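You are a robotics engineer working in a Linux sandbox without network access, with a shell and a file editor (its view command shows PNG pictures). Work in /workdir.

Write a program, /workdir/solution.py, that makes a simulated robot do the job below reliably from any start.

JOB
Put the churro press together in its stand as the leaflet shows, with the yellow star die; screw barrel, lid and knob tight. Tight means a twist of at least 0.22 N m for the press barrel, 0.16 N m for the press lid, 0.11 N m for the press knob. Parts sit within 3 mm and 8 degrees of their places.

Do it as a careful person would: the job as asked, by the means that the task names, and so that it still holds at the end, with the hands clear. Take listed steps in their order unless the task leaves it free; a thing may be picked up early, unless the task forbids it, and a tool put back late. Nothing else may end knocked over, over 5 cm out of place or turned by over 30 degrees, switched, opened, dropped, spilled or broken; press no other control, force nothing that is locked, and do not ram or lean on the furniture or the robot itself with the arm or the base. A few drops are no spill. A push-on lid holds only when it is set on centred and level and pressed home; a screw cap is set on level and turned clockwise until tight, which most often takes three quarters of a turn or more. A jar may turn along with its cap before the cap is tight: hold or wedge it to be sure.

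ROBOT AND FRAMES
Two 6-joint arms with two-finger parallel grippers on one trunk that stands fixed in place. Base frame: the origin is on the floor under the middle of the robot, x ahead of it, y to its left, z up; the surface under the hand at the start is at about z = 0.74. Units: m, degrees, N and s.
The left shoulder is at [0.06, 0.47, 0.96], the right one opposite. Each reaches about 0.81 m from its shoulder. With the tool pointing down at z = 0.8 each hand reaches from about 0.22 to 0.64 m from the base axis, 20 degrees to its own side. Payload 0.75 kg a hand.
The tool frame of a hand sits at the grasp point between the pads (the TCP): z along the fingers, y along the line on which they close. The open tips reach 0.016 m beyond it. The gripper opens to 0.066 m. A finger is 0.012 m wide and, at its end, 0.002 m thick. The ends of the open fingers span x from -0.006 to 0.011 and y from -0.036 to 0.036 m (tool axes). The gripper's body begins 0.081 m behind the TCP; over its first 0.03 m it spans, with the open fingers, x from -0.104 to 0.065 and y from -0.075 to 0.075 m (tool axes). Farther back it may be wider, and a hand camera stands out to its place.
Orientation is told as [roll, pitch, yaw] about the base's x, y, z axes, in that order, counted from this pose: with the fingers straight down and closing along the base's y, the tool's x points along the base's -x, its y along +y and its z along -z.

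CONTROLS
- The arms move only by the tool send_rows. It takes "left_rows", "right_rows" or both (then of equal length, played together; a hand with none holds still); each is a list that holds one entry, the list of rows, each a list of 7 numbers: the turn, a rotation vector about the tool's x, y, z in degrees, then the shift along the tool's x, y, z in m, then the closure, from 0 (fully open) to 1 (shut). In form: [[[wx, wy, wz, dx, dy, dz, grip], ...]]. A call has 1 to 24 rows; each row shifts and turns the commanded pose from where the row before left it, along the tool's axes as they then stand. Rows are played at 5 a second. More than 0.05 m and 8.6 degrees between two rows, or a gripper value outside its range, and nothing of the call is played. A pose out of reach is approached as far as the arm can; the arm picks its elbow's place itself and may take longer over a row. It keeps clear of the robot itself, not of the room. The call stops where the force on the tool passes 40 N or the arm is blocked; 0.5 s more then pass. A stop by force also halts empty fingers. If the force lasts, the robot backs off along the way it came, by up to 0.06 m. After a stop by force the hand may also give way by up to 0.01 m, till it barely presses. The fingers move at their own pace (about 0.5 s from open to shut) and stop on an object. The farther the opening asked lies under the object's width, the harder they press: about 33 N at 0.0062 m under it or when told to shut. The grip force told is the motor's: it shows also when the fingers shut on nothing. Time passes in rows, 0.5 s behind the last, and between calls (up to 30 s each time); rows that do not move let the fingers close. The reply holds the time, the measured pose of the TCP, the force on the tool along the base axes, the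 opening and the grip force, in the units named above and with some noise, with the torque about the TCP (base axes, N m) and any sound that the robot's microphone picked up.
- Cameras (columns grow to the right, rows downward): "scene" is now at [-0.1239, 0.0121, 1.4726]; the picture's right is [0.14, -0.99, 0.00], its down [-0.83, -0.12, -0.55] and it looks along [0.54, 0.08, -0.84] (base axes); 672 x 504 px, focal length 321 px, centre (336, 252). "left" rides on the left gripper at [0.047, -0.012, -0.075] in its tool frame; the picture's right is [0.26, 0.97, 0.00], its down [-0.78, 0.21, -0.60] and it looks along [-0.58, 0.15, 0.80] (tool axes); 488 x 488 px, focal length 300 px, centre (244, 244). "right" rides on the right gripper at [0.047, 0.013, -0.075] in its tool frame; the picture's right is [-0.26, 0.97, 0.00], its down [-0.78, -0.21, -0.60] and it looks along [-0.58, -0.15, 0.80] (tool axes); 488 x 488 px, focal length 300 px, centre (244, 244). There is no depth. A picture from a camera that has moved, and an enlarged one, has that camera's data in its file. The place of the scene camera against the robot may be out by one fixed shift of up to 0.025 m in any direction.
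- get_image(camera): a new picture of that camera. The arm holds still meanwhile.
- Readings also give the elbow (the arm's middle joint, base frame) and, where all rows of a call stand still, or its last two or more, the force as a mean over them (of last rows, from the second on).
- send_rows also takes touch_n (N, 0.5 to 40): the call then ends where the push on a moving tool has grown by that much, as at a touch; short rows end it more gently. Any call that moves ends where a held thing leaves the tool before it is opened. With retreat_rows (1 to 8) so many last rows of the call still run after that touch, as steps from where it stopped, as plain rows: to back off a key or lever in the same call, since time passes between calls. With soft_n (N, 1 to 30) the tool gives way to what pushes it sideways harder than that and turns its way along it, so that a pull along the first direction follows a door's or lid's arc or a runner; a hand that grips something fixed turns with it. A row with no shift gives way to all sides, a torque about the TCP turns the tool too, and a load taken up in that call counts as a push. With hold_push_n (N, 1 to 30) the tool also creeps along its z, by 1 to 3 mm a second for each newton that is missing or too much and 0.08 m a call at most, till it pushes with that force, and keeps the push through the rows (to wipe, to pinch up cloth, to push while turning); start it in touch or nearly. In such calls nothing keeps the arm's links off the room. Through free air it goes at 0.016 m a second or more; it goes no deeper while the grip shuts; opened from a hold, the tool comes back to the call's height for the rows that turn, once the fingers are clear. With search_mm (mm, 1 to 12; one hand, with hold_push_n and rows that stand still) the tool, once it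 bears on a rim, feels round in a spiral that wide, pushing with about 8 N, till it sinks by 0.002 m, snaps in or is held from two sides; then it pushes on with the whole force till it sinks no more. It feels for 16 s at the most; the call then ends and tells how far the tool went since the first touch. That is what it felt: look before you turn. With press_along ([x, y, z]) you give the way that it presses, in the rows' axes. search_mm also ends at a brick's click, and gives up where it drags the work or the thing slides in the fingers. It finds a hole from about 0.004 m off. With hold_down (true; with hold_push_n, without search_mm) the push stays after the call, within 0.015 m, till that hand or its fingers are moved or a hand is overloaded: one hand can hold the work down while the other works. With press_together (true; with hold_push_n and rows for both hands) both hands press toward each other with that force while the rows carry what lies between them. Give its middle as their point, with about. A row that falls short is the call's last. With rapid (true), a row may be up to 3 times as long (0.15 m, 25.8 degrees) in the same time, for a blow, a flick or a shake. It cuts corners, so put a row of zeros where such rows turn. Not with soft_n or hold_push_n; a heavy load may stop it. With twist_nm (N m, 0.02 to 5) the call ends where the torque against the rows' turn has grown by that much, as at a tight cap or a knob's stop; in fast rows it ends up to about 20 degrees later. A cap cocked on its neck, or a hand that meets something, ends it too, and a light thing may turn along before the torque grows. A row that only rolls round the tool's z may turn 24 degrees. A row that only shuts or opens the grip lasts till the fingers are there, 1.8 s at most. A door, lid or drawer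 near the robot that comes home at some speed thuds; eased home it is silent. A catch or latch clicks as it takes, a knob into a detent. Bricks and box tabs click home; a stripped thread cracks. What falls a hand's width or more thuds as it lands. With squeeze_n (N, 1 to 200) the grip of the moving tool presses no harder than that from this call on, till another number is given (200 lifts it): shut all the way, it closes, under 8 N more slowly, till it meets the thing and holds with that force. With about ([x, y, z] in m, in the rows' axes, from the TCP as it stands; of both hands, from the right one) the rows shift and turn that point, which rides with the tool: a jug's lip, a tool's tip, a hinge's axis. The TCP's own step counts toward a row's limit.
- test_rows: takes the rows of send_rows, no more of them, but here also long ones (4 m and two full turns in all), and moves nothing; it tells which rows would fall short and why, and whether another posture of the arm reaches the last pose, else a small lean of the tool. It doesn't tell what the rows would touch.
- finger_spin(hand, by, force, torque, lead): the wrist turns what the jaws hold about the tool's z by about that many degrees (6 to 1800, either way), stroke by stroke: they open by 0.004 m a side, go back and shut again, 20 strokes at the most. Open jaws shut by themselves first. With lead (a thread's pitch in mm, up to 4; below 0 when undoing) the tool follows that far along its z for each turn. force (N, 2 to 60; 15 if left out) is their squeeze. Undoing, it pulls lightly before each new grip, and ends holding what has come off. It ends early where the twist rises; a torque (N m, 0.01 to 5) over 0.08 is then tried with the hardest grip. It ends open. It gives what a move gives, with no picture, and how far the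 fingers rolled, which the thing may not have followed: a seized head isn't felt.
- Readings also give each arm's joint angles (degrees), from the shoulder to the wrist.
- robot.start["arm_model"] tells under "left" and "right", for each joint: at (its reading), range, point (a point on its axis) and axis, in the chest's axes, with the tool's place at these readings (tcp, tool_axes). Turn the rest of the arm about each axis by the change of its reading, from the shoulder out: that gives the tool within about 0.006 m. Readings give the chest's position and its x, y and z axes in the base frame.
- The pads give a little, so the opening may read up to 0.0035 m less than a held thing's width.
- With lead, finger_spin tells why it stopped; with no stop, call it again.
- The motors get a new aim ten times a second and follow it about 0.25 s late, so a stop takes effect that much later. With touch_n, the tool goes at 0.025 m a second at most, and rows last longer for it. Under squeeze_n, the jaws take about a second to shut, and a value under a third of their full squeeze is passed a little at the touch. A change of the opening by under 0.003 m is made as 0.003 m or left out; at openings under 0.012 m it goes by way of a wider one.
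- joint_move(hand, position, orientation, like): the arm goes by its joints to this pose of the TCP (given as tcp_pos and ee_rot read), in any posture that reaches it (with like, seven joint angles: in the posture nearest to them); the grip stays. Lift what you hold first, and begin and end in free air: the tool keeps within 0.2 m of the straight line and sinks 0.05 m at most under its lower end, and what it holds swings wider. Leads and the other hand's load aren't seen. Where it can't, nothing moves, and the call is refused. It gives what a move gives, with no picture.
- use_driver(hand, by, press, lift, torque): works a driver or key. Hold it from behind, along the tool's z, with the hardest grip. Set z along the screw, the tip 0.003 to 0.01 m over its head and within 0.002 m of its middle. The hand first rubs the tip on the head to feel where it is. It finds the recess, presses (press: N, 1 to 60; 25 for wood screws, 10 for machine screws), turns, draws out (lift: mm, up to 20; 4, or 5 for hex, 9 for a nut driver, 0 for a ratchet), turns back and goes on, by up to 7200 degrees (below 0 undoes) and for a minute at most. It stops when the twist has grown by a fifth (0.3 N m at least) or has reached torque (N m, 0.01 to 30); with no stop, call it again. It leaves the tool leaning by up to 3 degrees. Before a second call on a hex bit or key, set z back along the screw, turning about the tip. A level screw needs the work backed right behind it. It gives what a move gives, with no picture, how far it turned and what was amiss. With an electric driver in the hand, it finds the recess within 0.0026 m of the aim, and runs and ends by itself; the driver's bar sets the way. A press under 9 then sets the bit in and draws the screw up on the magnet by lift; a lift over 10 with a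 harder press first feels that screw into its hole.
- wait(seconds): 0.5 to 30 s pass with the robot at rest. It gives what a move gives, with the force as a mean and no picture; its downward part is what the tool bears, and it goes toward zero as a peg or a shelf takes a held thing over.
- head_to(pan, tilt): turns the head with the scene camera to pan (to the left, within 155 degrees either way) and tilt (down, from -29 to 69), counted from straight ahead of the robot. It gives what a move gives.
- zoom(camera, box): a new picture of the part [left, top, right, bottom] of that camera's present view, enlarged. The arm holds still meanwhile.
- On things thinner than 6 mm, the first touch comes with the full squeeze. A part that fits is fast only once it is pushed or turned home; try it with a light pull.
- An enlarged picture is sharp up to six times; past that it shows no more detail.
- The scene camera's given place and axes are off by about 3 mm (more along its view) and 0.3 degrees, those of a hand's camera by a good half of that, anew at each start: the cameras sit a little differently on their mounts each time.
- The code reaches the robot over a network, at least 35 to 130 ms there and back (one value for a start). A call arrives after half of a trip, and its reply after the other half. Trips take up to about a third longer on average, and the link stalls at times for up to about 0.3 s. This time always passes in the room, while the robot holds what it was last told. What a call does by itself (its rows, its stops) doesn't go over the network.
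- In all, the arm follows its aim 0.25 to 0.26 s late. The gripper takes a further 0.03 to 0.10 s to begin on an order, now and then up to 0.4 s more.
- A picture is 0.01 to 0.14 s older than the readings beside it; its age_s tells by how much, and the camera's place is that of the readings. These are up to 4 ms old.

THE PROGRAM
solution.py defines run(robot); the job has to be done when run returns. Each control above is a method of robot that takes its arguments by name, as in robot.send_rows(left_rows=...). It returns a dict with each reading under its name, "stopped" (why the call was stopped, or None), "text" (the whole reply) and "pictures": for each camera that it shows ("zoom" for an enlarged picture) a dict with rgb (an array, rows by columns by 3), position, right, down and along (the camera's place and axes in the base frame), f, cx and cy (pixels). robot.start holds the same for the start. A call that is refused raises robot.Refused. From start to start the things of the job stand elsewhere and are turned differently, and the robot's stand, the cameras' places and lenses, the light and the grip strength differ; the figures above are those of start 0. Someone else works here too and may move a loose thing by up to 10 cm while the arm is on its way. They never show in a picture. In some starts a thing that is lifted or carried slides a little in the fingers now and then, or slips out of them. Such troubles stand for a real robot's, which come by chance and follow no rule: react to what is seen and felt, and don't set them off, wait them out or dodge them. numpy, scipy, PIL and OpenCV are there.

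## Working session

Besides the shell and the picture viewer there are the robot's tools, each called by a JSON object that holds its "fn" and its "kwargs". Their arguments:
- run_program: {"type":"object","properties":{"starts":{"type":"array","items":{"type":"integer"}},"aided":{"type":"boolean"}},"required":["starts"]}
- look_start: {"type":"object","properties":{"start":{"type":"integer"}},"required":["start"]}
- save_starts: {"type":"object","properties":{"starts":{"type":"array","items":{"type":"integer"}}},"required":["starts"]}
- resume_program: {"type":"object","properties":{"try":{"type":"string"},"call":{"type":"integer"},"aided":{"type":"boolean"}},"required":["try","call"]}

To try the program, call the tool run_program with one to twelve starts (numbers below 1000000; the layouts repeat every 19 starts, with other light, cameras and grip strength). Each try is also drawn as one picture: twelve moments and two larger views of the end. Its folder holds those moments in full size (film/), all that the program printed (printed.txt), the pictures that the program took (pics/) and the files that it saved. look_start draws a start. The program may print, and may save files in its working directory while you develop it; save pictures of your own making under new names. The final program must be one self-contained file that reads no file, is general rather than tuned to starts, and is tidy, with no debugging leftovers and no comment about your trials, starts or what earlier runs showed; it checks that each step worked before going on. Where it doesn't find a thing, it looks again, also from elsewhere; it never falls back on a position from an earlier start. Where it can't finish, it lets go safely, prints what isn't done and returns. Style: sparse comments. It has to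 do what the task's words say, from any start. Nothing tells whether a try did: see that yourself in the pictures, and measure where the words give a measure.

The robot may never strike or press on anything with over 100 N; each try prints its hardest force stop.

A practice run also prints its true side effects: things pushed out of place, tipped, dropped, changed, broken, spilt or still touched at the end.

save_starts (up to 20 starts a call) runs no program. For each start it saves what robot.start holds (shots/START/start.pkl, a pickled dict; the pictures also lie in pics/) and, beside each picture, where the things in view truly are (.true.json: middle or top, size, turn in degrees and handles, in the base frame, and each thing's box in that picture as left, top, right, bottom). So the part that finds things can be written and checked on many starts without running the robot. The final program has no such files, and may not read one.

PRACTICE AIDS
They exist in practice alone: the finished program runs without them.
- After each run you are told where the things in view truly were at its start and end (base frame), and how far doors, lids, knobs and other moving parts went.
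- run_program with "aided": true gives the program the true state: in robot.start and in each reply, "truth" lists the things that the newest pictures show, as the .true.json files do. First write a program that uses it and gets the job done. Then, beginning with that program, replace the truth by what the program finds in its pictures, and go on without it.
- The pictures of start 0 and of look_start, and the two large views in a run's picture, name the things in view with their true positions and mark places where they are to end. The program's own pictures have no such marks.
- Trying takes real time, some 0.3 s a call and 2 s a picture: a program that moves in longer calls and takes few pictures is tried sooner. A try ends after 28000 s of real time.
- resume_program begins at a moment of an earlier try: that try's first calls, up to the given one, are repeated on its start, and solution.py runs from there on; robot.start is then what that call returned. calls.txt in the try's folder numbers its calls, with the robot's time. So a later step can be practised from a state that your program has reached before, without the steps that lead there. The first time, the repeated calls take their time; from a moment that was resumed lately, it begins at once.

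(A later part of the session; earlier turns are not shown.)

```bash
cd /workdir && ls && wc -l src/* solution.py && cat dev/x13.py && cat dev/x9.py && cat dev/sm.sh
```

```text
dev
pics
runs
shots
solution.py
src
start0
v
   126 src/a_geom.py
    78 src/b_kin.py
   170 src/c_shapes.py
   134 src/d_vision.py
   157 src/dd_find.py
   194 src/e_world.py
   270 src/f_arm.py
   196 src/g_eyes.py
   183 src/i_plan.py
   408 src/j_job.py
  2021 solution.py
  3937 total
real_run,real_persist=run,Job.persist
def persist(self,step,*a):
    note('STEP',step.__name__,*a,'cpu %.0f'%time.process_time());real_persist(self,step,*a);checkpoint('_'.join([step.__name__,*a]),self)
Job.persist=persist
def run(robot):
    try: real_run(Spy(robot))
    except Exception: note(traceback.format_exc());print(traceback.format_exc()[-400:])
    note('END cpu %.0f'%time.process_time())
RNG=np.random.default_rng(start_number())
DROPS=set(RNG.choice(list(SEATS),3,replace=False,p=np.array([1,1.5,1,2,2.5,2,1,2.5])/13.5))
real_travel=Arm.travel
def travel(self,*a):
    name=self.world.held(self.hand)
    if name in DROPS:
        DROPS.remove(name);DEV.drop=RNG.uniform(.15,1);DEV.gape=max(0,1-(self.opening+.008)/OPENING);note('DROP',name,'%.2f'%DEV.drop)
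    real_travel(self,*a)
Arm.travel=travel
real_run,real_persist=run,Job.persist
def persist(self,step,*a):
    note('STEP',step.__name__,*a,'cpu %.0f'%time.process_time());real_persist(self,step,*a);checkpoint('_'.join([step.__name__,*a]),self)
Job.persist=persist
def run(robot):
    try: real_run(Spy(robot))
    except Exception: note(traceback.format_exc());print(traceback.format_exc()[-400:])
    note('END cpu %.0f'%time.process_time())
#!/bin/bash
# sm.sh runNumber
for d in runs/$1_start*; do s=${d##*start}; echo "== $s (layout $((s%19)))  $(tail -1 $d/log.txt) $(grep -c . $d/printed.txt)"; grep -E "DROP |ROUTE|TROUBLE|SUNK|TIGHT|CAUGHT|ANEW|BAR |Error|SET DOWN" $d/log.txt | sed 's/  */ /g; s/ @ .*> \([a-z_]*\):[0-9]* > \([a-z_]*\):[0-9]*$/ @\1>\2/; s/^ *\([0-9]*\) [0-9]* /\1 /; s/SUNK \([a-z]*\) left \([-0-9.]*\).*/\1 \2/; s/SET DOWN \([a-z]*\).*/relay/; s/ idle.*//; s/\(CAUGHT [A-Za-z]*\).*/\1/; s/\(askew [-0-9.]*\).*/\1/; s/TROUBLE/!!/' | cut -c1-90 | tr '\n' ';'; echo; done
```

```bash
cd /workdir && cat src/j_job.py
```

```text
# ----------------------------------------------------------------- the job

class Job:
    def __init__(self, robot):
        self.robot, self.world = robot, World()
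        self.world.read(robot.start)
        self.arms = [Arm(robot, self.world, hand) for hand in SIDE]
        self.eyes = Eyes(robot, self.world)
        self.turned = dict.fromkeys(SEATS, 0.0)

    # ---- finding and fetching

    def park(self, but=None):
        for arm in self.arms:
            if arm is not but:
                arm.park()

    def locate(self, *names):
        """Makes sure of where these things are, and the stand and the tall parts."""
        self.park()
        self.eyes.survey()
        for name in ('stand', *TALL, *names):
            if name not in self.world.holder:
                self.eyes.hunt(self.arms, name)
                self.park()

    def prepare(self):
        self.locate()
        for arm in self.arms:
            self.eyes.calibrate(arm)
            arm.park()
            note('CAL', np.degrees(self.world.zeros(arm.hand)))

    def hover(self, arm, name, G, back):
        """Waits over a part and looks at it; tells whether it still is where it was."""
        world, before = self.world, self.world.pose(name)
        self.park(but=arm)
        arm.open()
        arm.travel(world.joints(arm.hand, backed(before @ G, back)))
        if not (self.eyes.check(name, arm.hand, 0.015) or world.holder[name] and self.eyes.check(name, 'scene')):
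            self.eyes.lose(name)
            raise Trouble(f'the {name} is not where it was')
        moved = offset(before, world.pose(name))
        return norm(moved[:3]) < 0.012 and norm(moved[3:]) < 12 * DEG

    def seize(self, arm, name, grip, goal):
        arm.open(grip.width + GAPE)
        way, overlap = goal[:3, 2], np.clip(SHAPES[name].height - apply(grip.T, UP * FINGERTIP)[2], 0, 0.012)
        arm.line_up(backed(goal, overlap + 0.007), PAD, way, 1.2 * MM)
        if (arm.lower(backed(goal, 0.003), PAD, way, 3.5 * MM) or arm.lower(goal, PAD, way, push=3 * MM)) > 0.004:
            raise Trouble(f'something is in the way of the {arm.hand} hand')
        arm.close(grip.force)
        note('CLOSED', name, '%.1f' % (arm.opening / MM), arm.reply[arm.hand + '_grip_force'], show(arm.miss(goal, PAD)))
        if not (arm.gripping and -0.35 * grip.width - 0.002 < arm.opening - grip.width < 0.003):
            raise Trouble(f'the fingers missed the {name}')

    def take_hold(self, arm, name, grip, goal):
        T = self.world.pose(name)
        self.seize(arm, name, grip, goal)
        centring = arm.miss(goal, PAD)[:3] @ arm.tool[:3, 1] * arm.tool[:3, 1]
        give = ([2.5, 1.5, 0.7], [2, 2, 1]) if name == 'seal' else ([0.8, 0.6, 0.6], 0.8)
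        self.world.put(name, shifted(T, -centring), *give, arm.hand)

    def seen_in_hand(self, arm, name):
        cameras = ('scene', arm.hand) if name in TALL else (arm.hand, 'scene')
        return arm.gripping and any(self.eyes.check(name, camera, reach)
                                    for camera in cameras for reach in (0.006, SHAPES[name].size))

    def still_held(self, arm, name):
        if not self.seen_in_hand(arm, name):
            raise Trouble(f'the {name} has slipped')
        note('  in hand', name, '%.1f' % (arm.opening / MM), where(pose(DOWN) @ self.world.local(name)), truth(name))

    def pick(self, arm, name, grip):
        world = self.world
        for _ in range(3):
            cost, G = take(arm, name, grip, world.pose(name))
            if not np.isfinite(cost):
                raise Trouble(f'the {name} is out of reach')
            if self.hover(arm, name, G, grip.back):
                break
        note('PICK', name, where(world.pose(name)), truth(name))
        self.take_hold(arm, name, grip, world.pose(name) @ G)
        arm.glide(shifted(arm.tool, UP * 0.04))
        self.still_held(arm, name)

    def let_go(self, arm, back):
        arm.relax()
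        arm.open(arm.opening + GAPE)
        arm.glide(backed(arm.tool, back))

    def set_down(self, arm, name, wish=None):
        """Sets a held part down, if it can on the spot wished for."""
        world, back = self.world, GRIPS[name][0].back + 0.02 * (name == 'barrel')
        spots = [] if wish is None else [wish]
        for tilt in {0, SIDEWAYS.get(name, 0)}:
            spots += free_spots(world, self.eyes.ground, name, tilt * DEG)
        for attempt in range(6):
            inside = world.local(name)
            ways = [take(arm, name, Grip(inv(inside), 0, arm.opening, 0, back), spot) for spot in spots]
            costs = [cost + (spot is not wish) * (8 + 5 * lean(spot)) for (cost, _), spot in zip(ways, spots)]
            if not np.isfinite(costs).any():
                break
            best = np.argmin(costs)
            spot = spots[best] @ ways[best][1] @ inside
            arm.travel(world.joints(arm.hand, shifted(spot, UP * 0.035) @ inv(inside)))
            self.eyes.check(name, arm.hand if name in TALL else 'scene')
            unsure = 0 if self.seen_in_hand(arm, name) else 0.01
            if norm(offset(inside, world.local(name))[3:]) > (3 + 2 * attempt) * DEG:
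                continue
            goal, foot = spot @ inv(world.local(name)), world.local(name)[:3, 3]
            arm.line_up(shifted(goal, UP * (0.011 + unsure)), foot, within=2 * MM)
            left = arm.lower(shifted(goal, -UP * (0.005 + unsure)), foot, push=2 * MM)
            note('LANDED %.1f' % (left / MM - 5))
            if left < 0.01 + 0.002 * attempt + 2 * unsure:
                world.put(name, pose(spot[:3, :3], [*world.pose(name)[:2, 3], spot[2, 3]]), [2, 2, 0.5], [0.5, 0.5, 3])
                self.let_go(arm, back)
                note('SET DOWN', name, where(world.pose(name)), truth(name))
                return
            arm.glide(shifted(arm.tool, UP * 0.025))
            spots.pop(best)
        raise Trouble(f'there is no room to set the {name} down')

    def fetch(self, name):
        """Gets a part into the hand that can fit it."""
        for _ in range(5):
            arm, grip, spot = plan(self.arms, self.eyes.ground, name)
            arm.failures[id(grip)] += 1
            self.pick(arm, name, grip)
            for each in self.arms:
                each.failures.clear()
            if spot is None:
                return arm, grip
            self.set_down(arm, name, spot)
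            self.locate(name)
        raise Trouble(f'the {name} does not come within reach')

    def bring_stand(self):
        """Slides the stand by its collar to where the hands can work."""
        world = self.world
        self.locate()
        move = work_spot(world, self.eyes.ground)
        if not move.any():
            return
        arm, grip, G = towing(self.arms, move)
        if not self.hover(arm, 'stand', G, grip.back):
            raise Trouble('the stand is not where it was')
        goal = world.pose('stand') @ G
        self.seize(arm, 'stand', grip, goal)
        try:
            arm.tow(shifted(goal, move), PAD)
        finally:
            world.lay('stand', arm.tool @ inv(G))
        self.let_go(arm, grip.back)
        self.locate()
        note('TOWED', where(world.pose('stand')), truth('stand'))

    # ---- fitting

    def above(self, name, R, height, aside=0):
        """The tool's pose that has a held part at this height over the table, on the axis of what guides it there."""
        seat = SEATS[name]
        guide, level = ('barrel', seat.release) if name == 'lid' and height < 0.205 else (seat.onto, seat.entry)
        T = self.world.pose(guide)
        mouth = apply(T, UP * (TABLE + level - T[2, 3]))[:2] + aside
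        return pose(R, [*mouth, TABLE + height]) @ inv(self.world.local(name))

    def insert(self, arm, name, grip):
        """Lowers a held part onto its seat, or onto the start of its thread."""
        world, eyes, seat = self.world, self.eyes, SEATS[name]
        world.offered.add(name)
        for attempt in range(7):
            cost, turn = fit_in(arm, name, world.local(name), grip.width)
            if not np.isfinite(cost):
                raise Trouble(f'the {name} sits badly in the hand')
            T = world.pose('stand') @ turn @ inv(world.local(name))
            arm.travel(world.joints(arm.hand, lookout(arm.hand, name, T)))
            if not eyes.sees('stand', 'scene', arm.hand):
                raise Trouble('the stand is not where it was')
            if seat.onto != 'stand':
                eyes.sees(seat.onto, 'scene', arm.hand)
            eyes.check(name, arm.hand if name in TALL else 'scene')
            self.still_held(arm, name)

            R = levelled(world.pose('stand') @ turn)[:3, :3]
            aside = 0.2 * MM * attempt * (attempt > 1) * rz(2.4 * attempt)[:2, 0]
            left = self.sink(arm, name, R, aside)
            note('SUNK', name, 'left %.1f' % (left / MM), where(inv(world.pose('stand')) @ world.pose(name)))
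            if left < seat.short and (name != 'knob' or self.knob_holds(arm, R, aside)):
                return
            arm.glide(self.above(name, R, seat.over + 0.015), 0.03)
        raise Trouble(f'the {name} does not go into its place')

    def sink(self, arm, name, R, aside):
        """Gives how far above its mark the part has come to rest."""
        seat, foot = SEATS[name], self.world.local(name)[:3, 3]
        end = seat.release - 0.003 * (seat.release - seat.rest < 0.01)
        arm.glide(self.above(name, R, seat.over + 0.02, aside))
        arm.line_up(self.above(name, R, seat.over + 0.011, aside), foot)
        for height, step, push in ((seat.entry + 0.007, 4, 4), (seat.entry - 0.005, 1.5, 4),
                                   (seat.release + 0.009, 6, 14 if name == 'piston' else 4), (end, 1.5, 4)):
            if arm.lower(self.above(name, R, max(height, end), aside), foot, step=step * MM, push=push * MM):
                break
        return self.world.pose(name)[2, 3] - TABLE - seat.release

    def knob_holds(self, arm, R, aside):
        """Lifts the knob a little: if its thread has caught, the bar comes along."""
        world, bar = self.world, self.world.pose('bar')
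        arm.roll(40 * DEG)
        seated = self.above('knob', rz(-40 * DEG) @ R, SEATS['knob'].release, aside)
        arm.glide(shifted(seated, UP * 0.012), 0.03)
        caught = self.eyes.sees('bar', 'scene', arm.hand, reach=0.015) and world.pose('bar')[2, 3] > bar[2, 3] + 0.003
        note('CAUGHT', caught, where(world.local('bar')), truth('bar'))
        world.put('bar', pose(world.pose('bar')[:3, :3], bar[:3, 3]), 1, [0.8, 0.8, 3], 'stand')
        if caught:
            self.turned['knob'] = 40 * DEG
            arm.glide(shifted(seated, UP * 0.003), 0.02)
            arm.lower(shifted(seated, -UP * 0.003), world.local('knob')[:3, 3])
        return caught

    def leave(self, arm, name, back):
        """Lets go of a part that should now stand on the press's axis."""
        world = self.world
        T = levelled(inv(world.pose('stand')) @ world.pose(name))
        T[:3, 3] = [*T[:2, 3] * (0.6 if name in ('bar', 'knob') else 0), self.due_height(name)]
        world.put(name, world.pose('stand') @ T, [0.5, 0.5, 1.5] if T[2, 3] < 0.2 else 1.2, [0.8, 0.8, 3], 'stand')
        self.let_go(arm, back)

    def inspect(self, arm, name):
        """Makes sure that a part is in its place."""
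        if not self.eyes.sees(name, arm.hand, 'scene'):
            arm.park()
            if not self.eyes.check(name, 'scene', 0.015):
                self.world.forget(name)
                raise Trouble(f'the {name} is not in the press')
        T = self.world.local(name)
        note('SITS', name, where(T), truth(name))
        if abs(T[2, 3] - SEATS[name].rest) > 2.5 * MM or lean(T) > 6 * DEG:
            raise Trouble(f'the {name} does not sit right')

    # ---- screwing

    def thread_left(self, name):
        """The angle that a thread should still have to go."""
        return (SEATS[name].release - SEATS[name].rest) / THREADS[name].pitch * 2 * np.pi - self.turned[name]

    def due_height(self, name):
        lift = max(self.thread_left(name), 0) * THREADS[name].pitch / (2 * np.pi) if name in THREADS else 0
        return SEATS[name].rest + lift

    def regrip(self, arm, name):
        """Grips a part of the press from straight above, with the wrist wound back. Gives the part's height."""
        world, grip = self.world, next(grip for grip in GRIPS[name] if not grip.tilt)
        G = turns(name) @ grip.T
        q = world.joints(arm.hand, backed(levelled(world.pose(name)) @ G, 0.02))
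        best = abs(q[:, 5] - LOWEST[5] - 11 * DEG).argmin()
        if abs(q[best] - arm.q)[:5].max() < 0.2:
            arm.roll(q[best, 5] - arm.q[5], 20 * DEG)
            if not (self.eyes.check(name, arm.hand) or self.eyes.check(name, 'scene')):
                raise Trouble(f'the {name} is not where it was')
        else:
            self.hover(arm, name, G[best], SEATS[name].over - SEATS[name].rest + 0.02)
        note('REGRIP', name, where(world.local(name)), truth(name))
        height = world.local(name)[2, 3]
        self.take_hold(arm, name, grip, levelled(world.pose(name)) @ G[best])
        return height

    def start_thread_anew(self, arm, name):
        R, release = levelled(self.world.pose(name))[:3, :3], SEATS[name].release
        arm.line_up(self.above(name, R, release + 0.009), self.world.local(name)[:3, 3], within=MM)
        arm.lower(self.above(name, R, release - 0.003), self.world.local(name)[:3, 3])
        note('ANEW', name, where(inv(self.world.pose('stand')) @ self.world.pose(name)))
        self.turned[name] = 0.0

    def stroke(self, arm, name, idle):
        """Screws as far as the wrist goes; tells whether the thread is tight. Notes its free twist in idle."""
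        (pitch, twist, push), loads = THREADS[name], [0.0] * 6
        if push:
            arm.press(push)
        while arm.q[5] < HIGHEST[5] - 6 * DEG:
            left = self.thread_left(name)
            enough = twist * np.clip(1 + 0.03 * left, 0.8, 1)
            if np.mean(loads[-5 if push else -3:]) > enough:
                return True
            if push and left < 0.5 and np.mean(loads[-2:]) > 0.06 and norm(arm.force) < 30:
                arm.press(3)
            step = np.clip(left - 50 * DEG, 5 * DEG, 80 * DEG)
            if loads[-1] > 0.13:
                step = (4 if push else 0.5 if loads[-1] > enough else 1.5) * DEG
            step = min(step, HIGHEST[5] - 4 * DEG - arm.q[5])
            arm.roll(step, 8 * DEG, pitch * step / (2 * np.pi), twist_nm=0.6)
            self.turned[name] += step
            if left > 0.5:
                idle.append(-arm.twist)
            loads.append(-arm.twist - np.median(idle))
            note('  screw', name, '%.0f twist %.2f lag %.2f' % (self.turned[name] / DEG, arm.twist, (arm.aim - arm.q)[5] / DEG), where(inv(self.world.pose('stand')) @ self.world.pose(name)), arm.force)
        return False

    def tighten(self, arm, name):
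        world, seat, idle = self.world, SEATS[name], [0.06]
        if world.held(arm.hand) and (lean(pose(DOWN) @ world.local(name)) > 3 * DEG
                                     or norm(world.local(name)[:2, 3]) > 2 * MM):
            self.leave(arm, name, 0.02)
        for _ in range(7 + int(self.thread_left(name) / 4)):
            if not world.held(arm.hand):
                height = self.regrip(arm, name)
                lag = height - self.due_height(name)
                if lag > 2 * MM and height < seat.release - MM:
                    self.turned[name] = (seat.release - height + 0.5 * MM) / THREADS[name].pitch * 2 * np.pi
                elif abs(lag) > 3 * MM or name != 'knob' and self.thread_left(name) < -2 * np.pi:
                    self.start_thread_anew(arm, name)
            tight = self.stroke(arm, name, idle) and self.thread_left(name) < 2 * np.pi
            self.leave(arm, name, 0.04 if tight else 0.02)
            if tight:
                note('TIGHT', name, 'idle %.2f' % np.median(idle))
                return
        raise Trouble(f'the {name} does not get tight')

    # ---- the steps

    def nearest_arm(self):
        return self.arms[stretch(self.world.pose('stand')[:3, 3]).argmin()]

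    def mount(self, name):
        world = self.world
        self.locate(name)
        arm = self.nearest_arm()
        if world.holder[name] != 'stand':
            self.turned[name] = 0.0
            arm, grip = self.fetch(name)
            self.insert(arm, name, grip)
            if name not in THREADS:
                self.leave(arm, name, grip.back)
        if name in THREADS:
            self.tighten(arm, name)
        arm.open()
        self.inspect(arm, name)

    def square_bar(self):
        """Turns the piston by its knob, the way that tightens, until the bar lies along the stand."""
        self.locate('bar')
        arm = self.nearest_arm()
        for _ in range(6):
            if not self.eyes.sees('bar', 'scene', arm.hand, reach=0.04):
                raise Trouble('the bar is not in view')
            askew = wrap(heading(self.world.local('bar')[:3, 0]), np.pi)
            note('BAR askew %.1f' % (askew / DEG), truth('bar'), truth('piston'), truth('knob'))
            if abs(askew) < 4 * DEG:
                return
            self.regrip(arm, 'knob')
            arm.roll(askew % np.pi * (0.9 if askew % np.pi > 0.5 else 1), 4 * DEG, twist_nm=0.4)
            self.leave(arm, 'knob', 0.03)
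            arm.open()
        raise Trouble('the bar does not turn with the knob')

    def unload(self, arm, name):
        world, seat = self.world, SEATS[name]
        *aside, height = (inv(world.pose('stand')) @ world.pose(name))[:3, 3]
        in_press = name in world.offered and norm(aside) < 0.015 and height < seat.over + 0.012
        if in_press and (height < seat.release + 0.002 or self.turned[name]):
            self.leave(arm, name, 0.03)
        elif arm.gripping:
            if in_press:
                arm.glide(shifted(arm.tool, UP * (seat.over + 0.015 - height)), 0.03)
            self.set_down(arm, name)
        else:
            world.forget(name)
            self.let_go(arm, 0.03)

    def recover(self):
        """Empties the hands safely and takes them out of the way."""
        for arm in self.arms:
            if name := self.world.held(arm.hand):
                self.unload(arm, name)
            elif arm.grip:
                self.let_go(arm, 0.03)
            arm.open()
        self.park()

    def persist(self, step, *arguments):
        """Does a step; after a mishap tidies up, looks again and tries anew."""
        for attempt in range(8):
            try:
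                if attempt:
                    self.recover()
                return step(*arguments)
            except (Trouble, self.robot.Refused) as trouble:
                note_trouble(trouble)
                if attempt == 7:
                    raise Trouble(trouble) from None
                print(f'Trying again: {trouble}.')


def run(robot):
    job = Job(robot)
    steps = [('look round', job.prepare), ('bring the stand within reach', job.bring_stand),
             *((f'fit the {name}', job.mount, name) for name in SEATS), ('square the bar', job.square_bar)]
    try:
        while steps:
            job.persist(*steps[0][1:])
            steps.pop(0)
        print('The press is assembled.')
    except Trouble as trouble:
        print(f'Stopped: {trouble}. Not done: {", ".join(step[0] for step in steps)}.')
    try:
        job.persist(job.recover)
    except Trouble as trouble:
        print(f'The hands are not clear: {trouble}.')
```

```bash
cd /workdir && cat src/f_arm.py src/i_plan.py
```

```text
# -------------------------------------------------------------------- arms

RUN_UP = 0.017
STIFFNESS = np.array([100, 265, 227, 78, 37, 10])


def friction(q):
    """How far each joint's aim may move either way before the joint follows."""
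    return DEG * np.array([0.15, 0.45 + 1.1 * norm(frames(q)[4, :2, 3]), 0.35, 0.12, 0.15, 0.15])


def lead(q, slack):
    """How far the aims lie ahead of the joints, by sag and by where each stands in its friction band."""
    return slack * friction(q) - DEG * np.array([0, 2.6 * norm(frames(q)[4, :2, 3]) - 0.2, 0.35, 0, 0, 0])


def by_turns(path):
    """Aims that work shoulder and elbow in turn and ease the other, since at full stretch their friction adds up."""
    aims = []
    for before, after in zip(path, path[1:]):
        ease = np.sign(after - before) * friction(after)
        for joint, q in (2, before), (2, before), (1, after), (1, after):
            aims.append(np.where(np.arange(6) == joint, q - ease, after))
    return aims


def polyline(corners):
    steps = [np.linspace(a, b, 2 + int(abs(b - a)[:5].max() / (1.5 * DEG) + abs(b - a)[5] / (8 * DEG)))[1:]
             for a, b in zip(corners, corners[1:])]
    return np.vstack([corners[0], *steps])


class Arm:
    def __init__(self, robot, world, hand):
        self.robot, self.world, self.hand = robot, world, hand
        self.reply, self.aim, self.grip = robot.start, self.q, 0.0
        self.bias, self.lost = np.zeros(6), True
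        self.home = joints(pose(DOWN, [0.24, 0.02 * SIDE[hand], 0.12]))
        self.random, self.failures = np.random.default_rng(0), Counter()

    @property
    def q(self):
        return self.world.q[self.hand]

    @property
    def tool(self):
        return self.world.tool(self.hand)

    @property
    def opening(self):
        return self.world.opening[self.hand]

    @property
    def gripping(self):
        return self.grip == 1 and self.opening > 0.55 * MM

    @property
    def force(self):
        return self.reply[self.hand + '_wrist_force']

    @property
    def twist(self):
        return float(np.dot(self.reply[self.hand + '_moment'], self.tool[:3, 2]))

    def call(self, control, **arguments):
        self.reply = getattr(self.robot, control)(**arguments)
        self.world.read(self.reply)
        return self.reply

    def play(self, aims, **options):
        """Sends aims for the joints as rows."""
        T, rows = frames(np.vstack([self.aim, aims]))[:, -1], []
        for A, B in zip(T, T[1:]):
            d = offset(A, B).round(9)
            pieces = math.ceil(max(norm(d[:3]) / 0.045, norm(d[3:]) / (8.4 * DEG if d[:5].any() else 22 * DEG), 1))
            for k in range(pieces):
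                d = offset(blend(A, B, k / pieces), blend(A, B, (k + 1) / pieces)).round(9)
                rows.append(np.r_[np.degrees(d[3:]), d[:3], self.grip].tolist())
        self.aim = aims[-1]
        for first in range(0, len(rows), 24):
            reply = self.call('send_rows', **{self.hand + '_rows': [rows[first:first + 24]]}, **options)
            if reply['stopped'] or 'out of reach' in reply['text']:
                note('STOP', self.hand, reply['stopped'], extra_text(reply))
                self.aim, self.lost = self.q, True
                self.regain_aim()
                raise Trouble(f'the {self.hand} arm was stopped')

    def regain_aim(self):
        """After a stop the robot's own aim is unknown; a move to a given pose sets it again."""
        aim = self.q + lead(self.q, 0)
        T = SHOULDER[self.hand] @ frames(aim)[-1]
        angles = Rotation.from_matrix(T[:3, :3] @ DOWN).as_euler('xyz', degrees=True)
        try:
            self.call('joint_move', hand=self.hand, position=T[:3, 3].tolist(), orientation=angles.tolist(),
                      like=self.reply[self.hand + '_joint angles'])
        except self.robot.Refused as refusal:
            note('regain refused', refusal)
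            return
        note('regained', np.degrees(self.q - aim))
        self.aim, self.bias, self.lost = aim, np.zeros(6), False

    def rest(self, rows=1, **options):
        self.play([self.aim] * rows, **options)

    def slack(self):
        """Where each joint's aim stands in its friction band, from -1 to 1."""
        return np.clip((self.aim - self.q - self.bias - lead(self.q, 0)) / friction(self.q), -1, 1)

    def relax(self):
        """Takes back whatever push the arm has built up."""
        self.play(np.linspace(self.aim, self.q + self.bias + lead(self.q, self.slack() / 4), 4)[1:])

    def open(self, opening=OPENING):
        self.grip = float(np.clip(1 - opening / OPENING, 0, 1))
        self.rest(2)

    def close(self, force):
        self.grip = 1.0
        self.rest(4, squeeze_n=force)

    def follow(self, path, pace=1.0, **options):
        T = frames(path)[:, -1]
        turn = np.arccos(np.clip(((T[1:, :3, :3] * T[:-1, :3, :3]).sum((1, 2)) - 1) / 2, -1, 1))
        cost = np.max([norm(np.diff(T[:, :3, 3], axis=0)) / 0.034, turn / (7 * DEG),
                       abs(np.diff(path, axis=0)).max(1) / (8 * DEG)], 0)
        clock = np.r_[0, np.cumsum(cost + 1e-9)] / pace
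        ticks = np.arange(1, math.ceil(clock[-1]) + 3)
        speed = np.minimum(np.minimum(ticks, ticks[::-1]), 3)
        path = np.stack([np.interp(np.cumsum(speed) / speed.sum() * clock[-1], clock, j) for j in path.T], 1)
        aims, slack = [], self.slack()
        for before, q in zip(np.vstack([self.q, path]), path):
            slack = np.clip(slack + np.clip(8 * (q - before) / friction(q), -0.9, 0.9), -1, 1)
            self.bias = self.bias * np.exp(-abs(q - before)[:5].max() / 0.5)
            aims.append(q + lead(q, slack) + self.bias)
        self.play(aims + aims[-1:], **options)

    def clearance(self, q, skip=(), opening=None, load=None):
        """How near the arm, with what it holds or with load = (part, pose in hand), comes to anything."""
        world, other = self.world, OTHER[self.hand]
        balls, held = hand_balls(self.opening if opening is None else opening), world.held(self.hand)
        if load or held:
            held, inside = load or (held, world.local(held))
            skin = apply(inside, SHAPES[held].skin())
            balls = np.vstack([balls, np.c_[skin, np.zeros(len(skin))]]) if held not in skip else balls
        centres, radii = arm_balls(world.links(self.hand, q), balls)
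        theirs, sizes = arm_balls(world.links(other), hand_balls(world.opening[other]))
        few = (sizes > 0) | (np.arange(len(sizes)) % 7 == 0)
        apart = (cdist(centres.reshape(-1, 3), theirs[few]) - sizes[few]).min(1).reshape(centres.shape[:-1]) - radii
        return np.minimum(world.room(centres, radii, (*skip, held)), apart.min(-1))

    def route(self, goal, margin):
        """A path for the joints that keeps clear of everything, by the margin if it can."""
        world, ends = self.world, np.array([self.q, goal])
        room, spots = self.clearance(ends), world.tool(self.hand, ends)[:, None, :3, 3]

        def exits(q, slant):
            T, way = world.tool(self.hand, q), UP + slant * np.r_[self.random.normal(size=2), 0]
            lifted = [world.joints(self.hand, shifted(T, way * z)) for z in (0.04, 0.09, 0.15, 0.22)]
            return [q, *np.clip(lifted, LOWEST, HIGHEST), np.r_[q[0], self.home[1:5], q[5]]]

        def length(corners):
            return norm(np.diff(corners, axis=0) * [1, 1, 0.8, 0.4, 0.4, 0.2]).sum() + 0.3 * len(corners)

        for share, slant in (1, 0), (0.6, 0), *3 * [(0.6, 0.4)], (0.3, 0), *6 * [(0.3, 0.5)]:
            ways = [[self.q, a, b, goal] for a in exits(self.q, slant) for b in exits(goal, slant)]
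            for way in ways * (1 if slant else 4):
                middle = (way[1] + way[2]) / 2 + self.random.normal(0, [0.3, 0.3, 0.3, 0.4, 0.4, 0.8])
                ways.append([*way[:2], np.clip(middle, LOWEST, HIGHEST), *way[2:]])
            for path in map(polyline, sorted(ways, key=length)):
                gone = norm(world.tool(self.hand, path)[:, :3, 3] - spots)
                needed = np.minimum((room[:, None] + 0.15 * share * gone).min(0) - 0.003, share * margin)
                if (self.clearance(path) > needed).all():
                    note_route(share, slant)
                    return path
        raise Trouble(f'the {self.hand} arm finds no clear way')

    def travel(self, goal, margin=0.02):
        if self.lost:
            self.regain_aim()
        self.follow(self.route(goal, margin), 0.8 if self.world.held(self.hand) else 1.0)
        note('  travel', self.hand, np.degrees(self.q).round(), 'miss', np.degrees(self.q - goal))

    def park(self):
        if abs(self.q - self.home).max() > 0.1:
            self.travel(self.home, 0.03)

    def line(self, goal):
        return self.world.joints(self.hand, np.array([blend(self.tool, goal, t) for t in np.linspace(0, 1, 20)]))

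    def glide(self, goal, speed=0.05, **options):
        self.follow(self.line(goal), speed / 0.17, **options)

    def miss(self, goal, point):
        T = self.tool
        return np.r_[apply(goal, point) - apply(T, point), rotvec(goal[:3, :3] @ T[:3, :3].T)]

    def shift(self, shifts, **options):
        """Shifts the aim without turning it, which the arm follows most steadily."""
        T = frames(self.aim)[-1]
        self.play(joints(np.array([shifted(T, d) for d in shifts])), **options)

    def line_up(self, goal, point, way=-UP, within=0.6 * MM):
        """Puts a point of the tool on a line through its goal. Runs at it anew each time, so that friction acts alike."""
        self.glide(goal)
        F = self.world.links(self.hand)
        rates = np.linalg.inv(jacobian(F, F[-1, :3, 3]))[:3, :3]
        slack = np.r_[np.where(rates @ way < 0, -1, 1), self.slack()[3:]]
        aim = self.aim + (slack - self.slack()) * friction(self.q)
        lacking = np.maximum(2 * friction(self.q)[:3] + 0.4 * DEG - abs(rates @ way) * RUN_UP, 0)
        back, aside = -RUN_UP * way, -np.linalg.solve(rates, slack[:3] * lacking)
        run = [0.6 * back, back + aside / 2, back + aside, back + aside, *np.outer([1, 0.7, 0.45, 0.25, 0.1, 0], back)]
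        overrun = 0.5 * max(jacobian(F, F[-1, :3, 3])[:3] @ (aim - self.aim) @ way, 0)
        for attempt in range(8):
            miss = self.miss(goal, point)
            note('    line up', show(miss))
            ahead, askew = miss[:3] @ way, 0 < attempt < 4 and norm(miss[3:]) > 0.7 * DEG
            off = miss[:3] - ahead * way
            if attempt and not askew and norm(off) < within * (1 + attempt / 10):
                break
            mend = off * (0.6 if attempt > 1 and norm(off) < 1.5 * MM else 1)
            mend += way * min(ahead + 0.002 - overrun * (attempt == 0), 0)
            turn, A = rot(miss[3:] * askew), frames(self.aim if attempt else aim)[-1]
            A = pose(turn @ A[:3, :3], apply(A, point) + mend) @ pose(p=-point)
            self.play(joints(np.array([shifted(A, d) for d in run])))
        self.bias = self.aim - self.q - lead(self.q, slack)

    def lower(self, goal, point, way=-UP, step=1.5 * MM, push=4 * MM):
        """Goes on to goal in small steps, and gives 0, unless it comes to bear on something: then the way that is left."""
        pushed, miss, free = 0.0, self.miss(goal, point)[:3], 0.0
        while (left := miss @ way) > step / 4:
            load = -way @ self.force
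            free = min(free, load) if pushed else load
            if pushed > push + step / 4 + (-0.5 * MM if load > free + 2.5 else 5 * MM):
                return left
            meant = min(step, left)
            self.shift([way * meant + (miss - left * way) * (0.35 if pushed < 2 * MM else 0.2)])
            miss = self.miss(goal, point)[:3]
            pushed = max(0.0, pushed + meant - 1.3 * max(left - miss @ way, 0))
            note('    lower', show(self.miss(goal, point)), 'pushed %.1f' % (pushed / MM), self.reply[self.hand + '_wrist_force'])
        return 0

    def tow(self, goal, point):
        """Pulls something along the table until a point of the tool is at its goal."""
        way, lag = unit(self.miss(goal, point)[:3] * [1, 1, 0]), np.zeros(3)
        self.shift([UP * 0.005])
        path = [self.aim]
        while (left := self.miss(goal, point)[:3] * [1, 1, 0]) @ way > 0.003:
            if norm(lag) > 0.055:
                raise Trouble('the stand does not slide')
            step = unit(left) * min(0.015, norm(left))
            path = joints(np.array([shifted(frames(path[-1])[-1], t * step) for t in np.linspace(0, 1, 6)]))
            self.play(by_turns(path) if self.q[2] < 75 * DEG else path[1:])
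            lag += step - left + self.miss(goal, point)[:3] * [1, 1, 0]
            note('    tow', show(self.miss(goal, point)), lag / MM, self.reply[self.hand + '_wrist_force'], self.opening)
            if not self.gripping:
                raise Trouble('the fingers slid off the stand')

    def press(self, force):
        """Leans down harder by so many newtons."""
        F = frames(self.q)
        give = jacobian(F, F[-1, :3, 3])[2] * -force / STIFFNESS
        self.play(self.aim + np.outer([0.25, 0.5, 0.75, 1], give))

    def roll(self, angle, step=12 * DEG, sink=0.0, **options):
        """Turns the wrist clockwise, seen from behind, while the aim sinks."""
        T, rows = frames(self.aim)[-1], math.ceil(abs(angle) / step)
        share = np.arange(1, rows + 1) / rows
        self.play([joints(shifted(T @ pose(rz(angle * t)), -UP * sink * t)) for t in share], **options)


# ---------------------------------------------------------------- planning

PAD = UP * 0.012
GAPE = 0.018
HEXAGONS = ('stand', 'ring')
Grip = namedtuple('Grip', 'T tilt width force back')
Seat = namedtuple('Seat', 'onto over entry release rest short tilt')
Thread = namedtuple('Thread', 'pitch twist push')


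def grips(name, height, width, tilts, force=60, aside=0, along=0, back=45, cant=0):
    """Tool poses in a part's frame, with the fingertips down to height, leaning about the closing axis."""
    found = []
    for tilt in np.radians(sorted({*tilts, *(-t for t in tilts)})):
        pad = MM * np.array([along, 0, height + 6.5 * abs(np.sin(tilt)) + 4 * np.cos(tilt)])
        T = pose(rz(30 * DEG * (name in HEXAGONS)), pad) @ pose(rx(cant * DEG) @ ry(tilt) @ DOWN, [0, aside * MM, 0]) @ pose(p=-PAD)
        body = hand_balls(0)[hand_balls(0)[:, 3] > 0]
        if name == 'stand' or (SHAPES[name].distance(apply(T, body[:, :3])) > body[:, 3] + 0.004).all():
            found.append(Grip(T, abs(tilt) + 3 * abs(cant * DEG), width * MM, force, back * MM))
    return found


ASTRAY = (68, 90, 112, 135)
GRIPS = {
    'stand': [grip for aside in (33, -33) for grip in grips('stand', 41.5, 11, (0, 15, 30, 40, 50), aside=aside)],
    'ring': grips('ring', 13.3, 51, (0, 15, 30, 45), 25) + grips('ring', 8, 51, ASTRAY, 25),
    'die': grips('die', 13.5, 40.8, (0, 15, 30), 20) + grips('die', 7.7, 40.8, (45, *ASTRAY), 20),
    'seal': grips('seal', 1.2, 2.9, (0, 15, 30), 8, 18.9),
    'barrel': grips('barrel', 117.5, 47.1, (0,)) + grips('barrel', 92, 42.9, (20, 30), back=65)
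    + grips('barrel', 60, 42.9, (45, 60, 75, 90, 105, 120, 135), back=75),
    'piston': grips('piston', 136, 10.6, (0, 15, 30, 45, 60), back=80) + grips('piston', 95, 10.6, (45, 60, 75, 90)),
    'lid': grips('lid', 1.8, 55.8, (0, 15, 30, 40)) + grips('lid', 2.5, 55.8, ASTRAY),
    'bar': [grip for along in (20, -20, 45, -45) for height, tilts, cant in
            ((2.5, (0, 15, 30, 40), 0), (7, (0,), 15), (7, (0,), -15))
            for grip in grips('bar', height, 21.8, tilts, 30, along=along, cant=cant)],
    'knob': grips('knob', 12.5, 29.7, (0, 15, 30, 45)) + grips('knob', 13.5, 29.7, ASTRAY),
}

# The tilt at which a part is laid on its side, half way through turning it over.
SIDEWAYS = {'ring': 90, 'die': 82, 'lid': 90, 'knob': 88, 'barrel': 90, 'piston': 94}

# Heights of each part's foot above the table, by how much it may stop short, and how far the hand may lean.
SEATS = {name: Seat(onto, *np.multiply(heights, MM), tilt * DEG) for name, onto, *heights, tilt in [
    ('ring', 'stand', 50.6, 50.6, 39.8, 39.8, 2.5, 20),
    ('die', 'ring', 63.6, 53.9, 50.4, 33.6, 2.5, 20),
    ('seal', 'ring', 63.6, 63.6, 62.4, 51.9, 2.5, 20),
    ('barrel', 'ring', 63.6, 63.6, 63.5, 56, 5, 1),
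    ('piston', 'barrel', 186, 186, 61, 52, 10, 80),
    ('lid', 'piston', 248, 213, 185.5, 178, 5, 1),
    ('bar', 'piston', 248, 248, 222.3, 222.3, 2.5, 50),
    ('knob', 'piston', 248, 248, 244, 238, 5, 1)]}

# The twist is what makes it tight, with a margin. The push on the knob keeps the piston from turning along.
THREADS = {'barrel': Thread(2.5 * MM, 0.35, 0), 'lid': Thread(2.5 * MM, 0.28, 0), 'knob': Thread(MM, 0.15, 14)}


def turns(name):
    step = 60 if name in HEXAGONS else SYMMETRY.get(name, 15)
    return np.array([pose(rz(a)) for a in np.radians(np.arange(0, 360, step))])


def backed(T, distance):
    return T @ pose(p=[0, 0, -distance])


def strain(q):
    """How awkward postures are."""
    stretch, fold = np.maximum(75 * DEG - q[..., 2], 0) / (25 * DEG), np.maximum(35 * DEG - q[..., 4], 0) / (20 * DEG)
    return np.where(leeway(q) > 0.02, stretch ** 2 + fold ** 2 + 0.2 * q[..., 3] ** 2 + 0.03 * q[..., 5] ** 2, np.inf)


def easiest(arm, options, skip, width, extra=0.0):
    """The cost and the index of the best of several sequences of tool poses."""
    q = arm.world.joints(arm.hand, options)
    cost = strain(q).max(1) + extra + np.where(np.ptp(q, axis=1).max(1) < 1.5, 0, np.inf)
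    ok = np.isfinite(cost)
    if ok.any():
        room = arm.clearance(q[ok], skip, min(width + GAPE, OPENING)).min(1)
        cost[ok] += np.where(room > -MM, (np.maximum(0.008 - room, 0) / 0.004) ** 2 - 10 * room + 0.5, np.inf)
    return cost.min(), cost.argmin()


def take(arm, name, grip, T):
    """The cost of gripping a part that is at T, and the tool's pose in the part's frame."""
    G = turns(name) @ grip.T
    cost, best = easiest(arm, np.stack([backed(T @ G, 0.007), backed(T @ G, grip.back)], 1), [name], grip.width)
    return cost + 0.5 * grip.tilt ** 2, G[best]


def lookout(hand, name, T):
    """Where the tool waits above a seat: far enough aside that a part over the pin does not hide it."""
    aside = T[..., :3, :3] @ [-0.015, 0.035 * SIDE[hand], 0] * [1, 1, 0] * (SEATS[name].onto == 'piston')
    T = T.copy()
    T[..., :3, 3] += aside + UP * (SEATS[name].over + 0.022)
    return T


def fit_in(arm, name, inside, width):
    """The cost of bringing a part that sits in the hand like this to its seat, and its turn in the stand."""
    seat, stand = SEATS[name], arm.world.pose('stand')
    options = turns('any' if name == 'bar' else name)
    T = stand @ options @ inv(inside)
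    extra = 2.0 * (abs(options[:, 1, 0]) > 0.01) if name == 'bar' else 0.0
    if name in THREADS:
        extra = 0.5 * abs(arm.world.joints(arm.hand, pose(p=UP * seat.entry) @ T)[:, 5] + 2.5)
    poses = [lookout(arm.hand, name, T), *(pose(p=UP * z) @ T for z in (seat.over + 0.02, seat.release + 0.008))]
    cost, best = easiest(arm, np.stack(poses, 1), [name, 'piston'], width, extra)
    return cost, options[best]


def plan(arms, ground, name):
    """Which arm takes a part, with which grip, and on which spot it is set down to be gripped anew, if at all."""
    world, ways = arms[0].world, [(arm, grip) for arm in arms for grip in GRIPS[name]]
    first = np.array([take(arm, name, grip, world.pose(name))[0] + arm.failures[id(grip)] ** 3 for arm, grip in ways])
    last = np.array([fit_in(arm, name, inv(grip.T), grip.width)[0] + 3 * (grip.tilt / SEATS[name].tilt) ** 2
                     if grip.tilt < SEATS[name].tilt else np.inf for arm, grip in ways])
    spots, there, onward = [None], np.zeros((0, len(ways))), last[None]
    for tilt, detour in (0, 5), (SIDEWAYS.get(name, 0), 50):
        if (first + onward).min() > first.min() + last.min() + detour:
            more = free_spots(world, ground, name, tilt * DEG)
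            there = np.vstack([there, *([take(arm, name, grip, spot)[0] for arm, grip in ways] for spot in more)])
            spots += more
            for _ in range(3):
                onward = np.vstack([last, there + 4 + (there + onward.min(0)).min(1, keepdims=True)])
    spot, best = np.unravel_index((first + onward).argmin(), onward.shape)
    note('PLAN', name, ways[best][0].hand, 'tilt %.0f cost %.1f (direct %.1f, first %.1f last %.1f)' % (ways[best][1].tilt / DEG, (first + onward).min(), (first + last).min(), first.min(), last.min()), spot and where(spots[spot]))
    if not np.isfinite(first[best] + onward[spot, best]):
        raise Trouble(f'no arm can bring the {name}')
    return *ways[best], spots[spot]


def stretch(P):
    """How far points are from the left and from the right shoulder."""
    return np.array([norm(P[..., :2] - SHOULDER[hand][:2, 3]) for hand in SIDE])


def free_spots(world, ground, name, tilt):
    """Poses in which a part can rest at this tilt on the table or a tray, where both arms reach best."""
    others, rest = [other for other in world.loose() if other not in (name, *TRAYS)], resting(name, tilt)
    on_tray = distances(world, set(TRAYS) & set(world.holder), 0.002) < 0
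    room = np.minimum(ground.room - 0.006, distances(world, others, 0.01) - 0.015)
    cost = np.where((room > min(SHAPES[name].radius, 0.025)) & (ground.inset > 0.05), stretch(GRID).max(0), np.inf)
    yaws, spots = np.radians(range(0, 360, 45) if tilt else range(0, SYMMETRY.get(name, 1), 30)), []
    while np.isfinite(cost.min()) and len(spots) < 20 + 8 * len(yaws):
        cell = np.unravel_index(cost.argmin(), cost.shape)
        cost[norm(GRID - GRID[cell]) < 0.035] = np.inf
        options = [pose(rz(yaw), GRID[cell] + UP * 0.006 * on_tray[cell]) @ rest for yaw in yaws]
        spots += [T for T in options if room[cells(apply(T, SHAPES[name].skin()))].min() > -CELL]
    return spots


def work_spot(world, ground):
    """The move that slides the stand, clear of the rest, to where a hand can work on top of the press."""
    S = world.pose('stand')
    others = distances(world, [name for name in world.loose() if name != 'stand'], 0.008)
    plate = (abs(np.stack(np.mgrid[-32:33, -32:33], -1) * CELL @ S[:2, :2]) < 0.07).all(-1).astype(np.uint8)
    room = cv2.erode(others.astype(np.float32), plate)
    spots = GRID[(ground.inset > 0.06) & (room > 0.004) & (norm(GRID - S[:3, 3]) < 0.35)]
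    way = S[:3, 3] + np.linspace(0, 1, 30)[:, None, None] * (spots - S[:3, 3])
    room = room[cells(way)]
    spots = np.vstack([S[:3, 3], spots[(room >= np.minimum(room[:, :1], 0.004) - MM).all(1)]])
    moves = spots - S[:3, 3]
    return moves[(np.maximum(stretch(spots).min(0), 0.43) + 0.05 * norm(moves) + 0.015 * moves.any(1)).argmin()]


def towing(arms, move):
    """The arm, the grip and the tool's pose on the stand that suit a move best."""
    ways = []
    for arm in arms:
        S = arm.world.pose('stand')
        for grip in GRIPS['stand']:
            G = turns('stand') @ grip.T
            trailing = 1 - unit((S @ G @ [*PAD, 1] - S[:, 3])[:, :2]) @ unit(move[:2])
            poses = np.stack([S @ G, backed(S @ G, grip.back), shifted(S, move) @ G], 1)
            cost, best = easiest(arm, poses, ['stand'], grip.width, 2 * trailing + grip.tilt ** 2)
            ways.append((cost, arm, grip, G[best]))
    cost, *way = min(ways, key=lambda way: way[0])
    note('TOW', way[0].hand, 'tilt %.0f cost %.1f' % (way[1].tilt / DEG, cost), move / MM)
    if not np.isfinite(cost):
        raise Trouble('no arm can move the stand')
    return way
```

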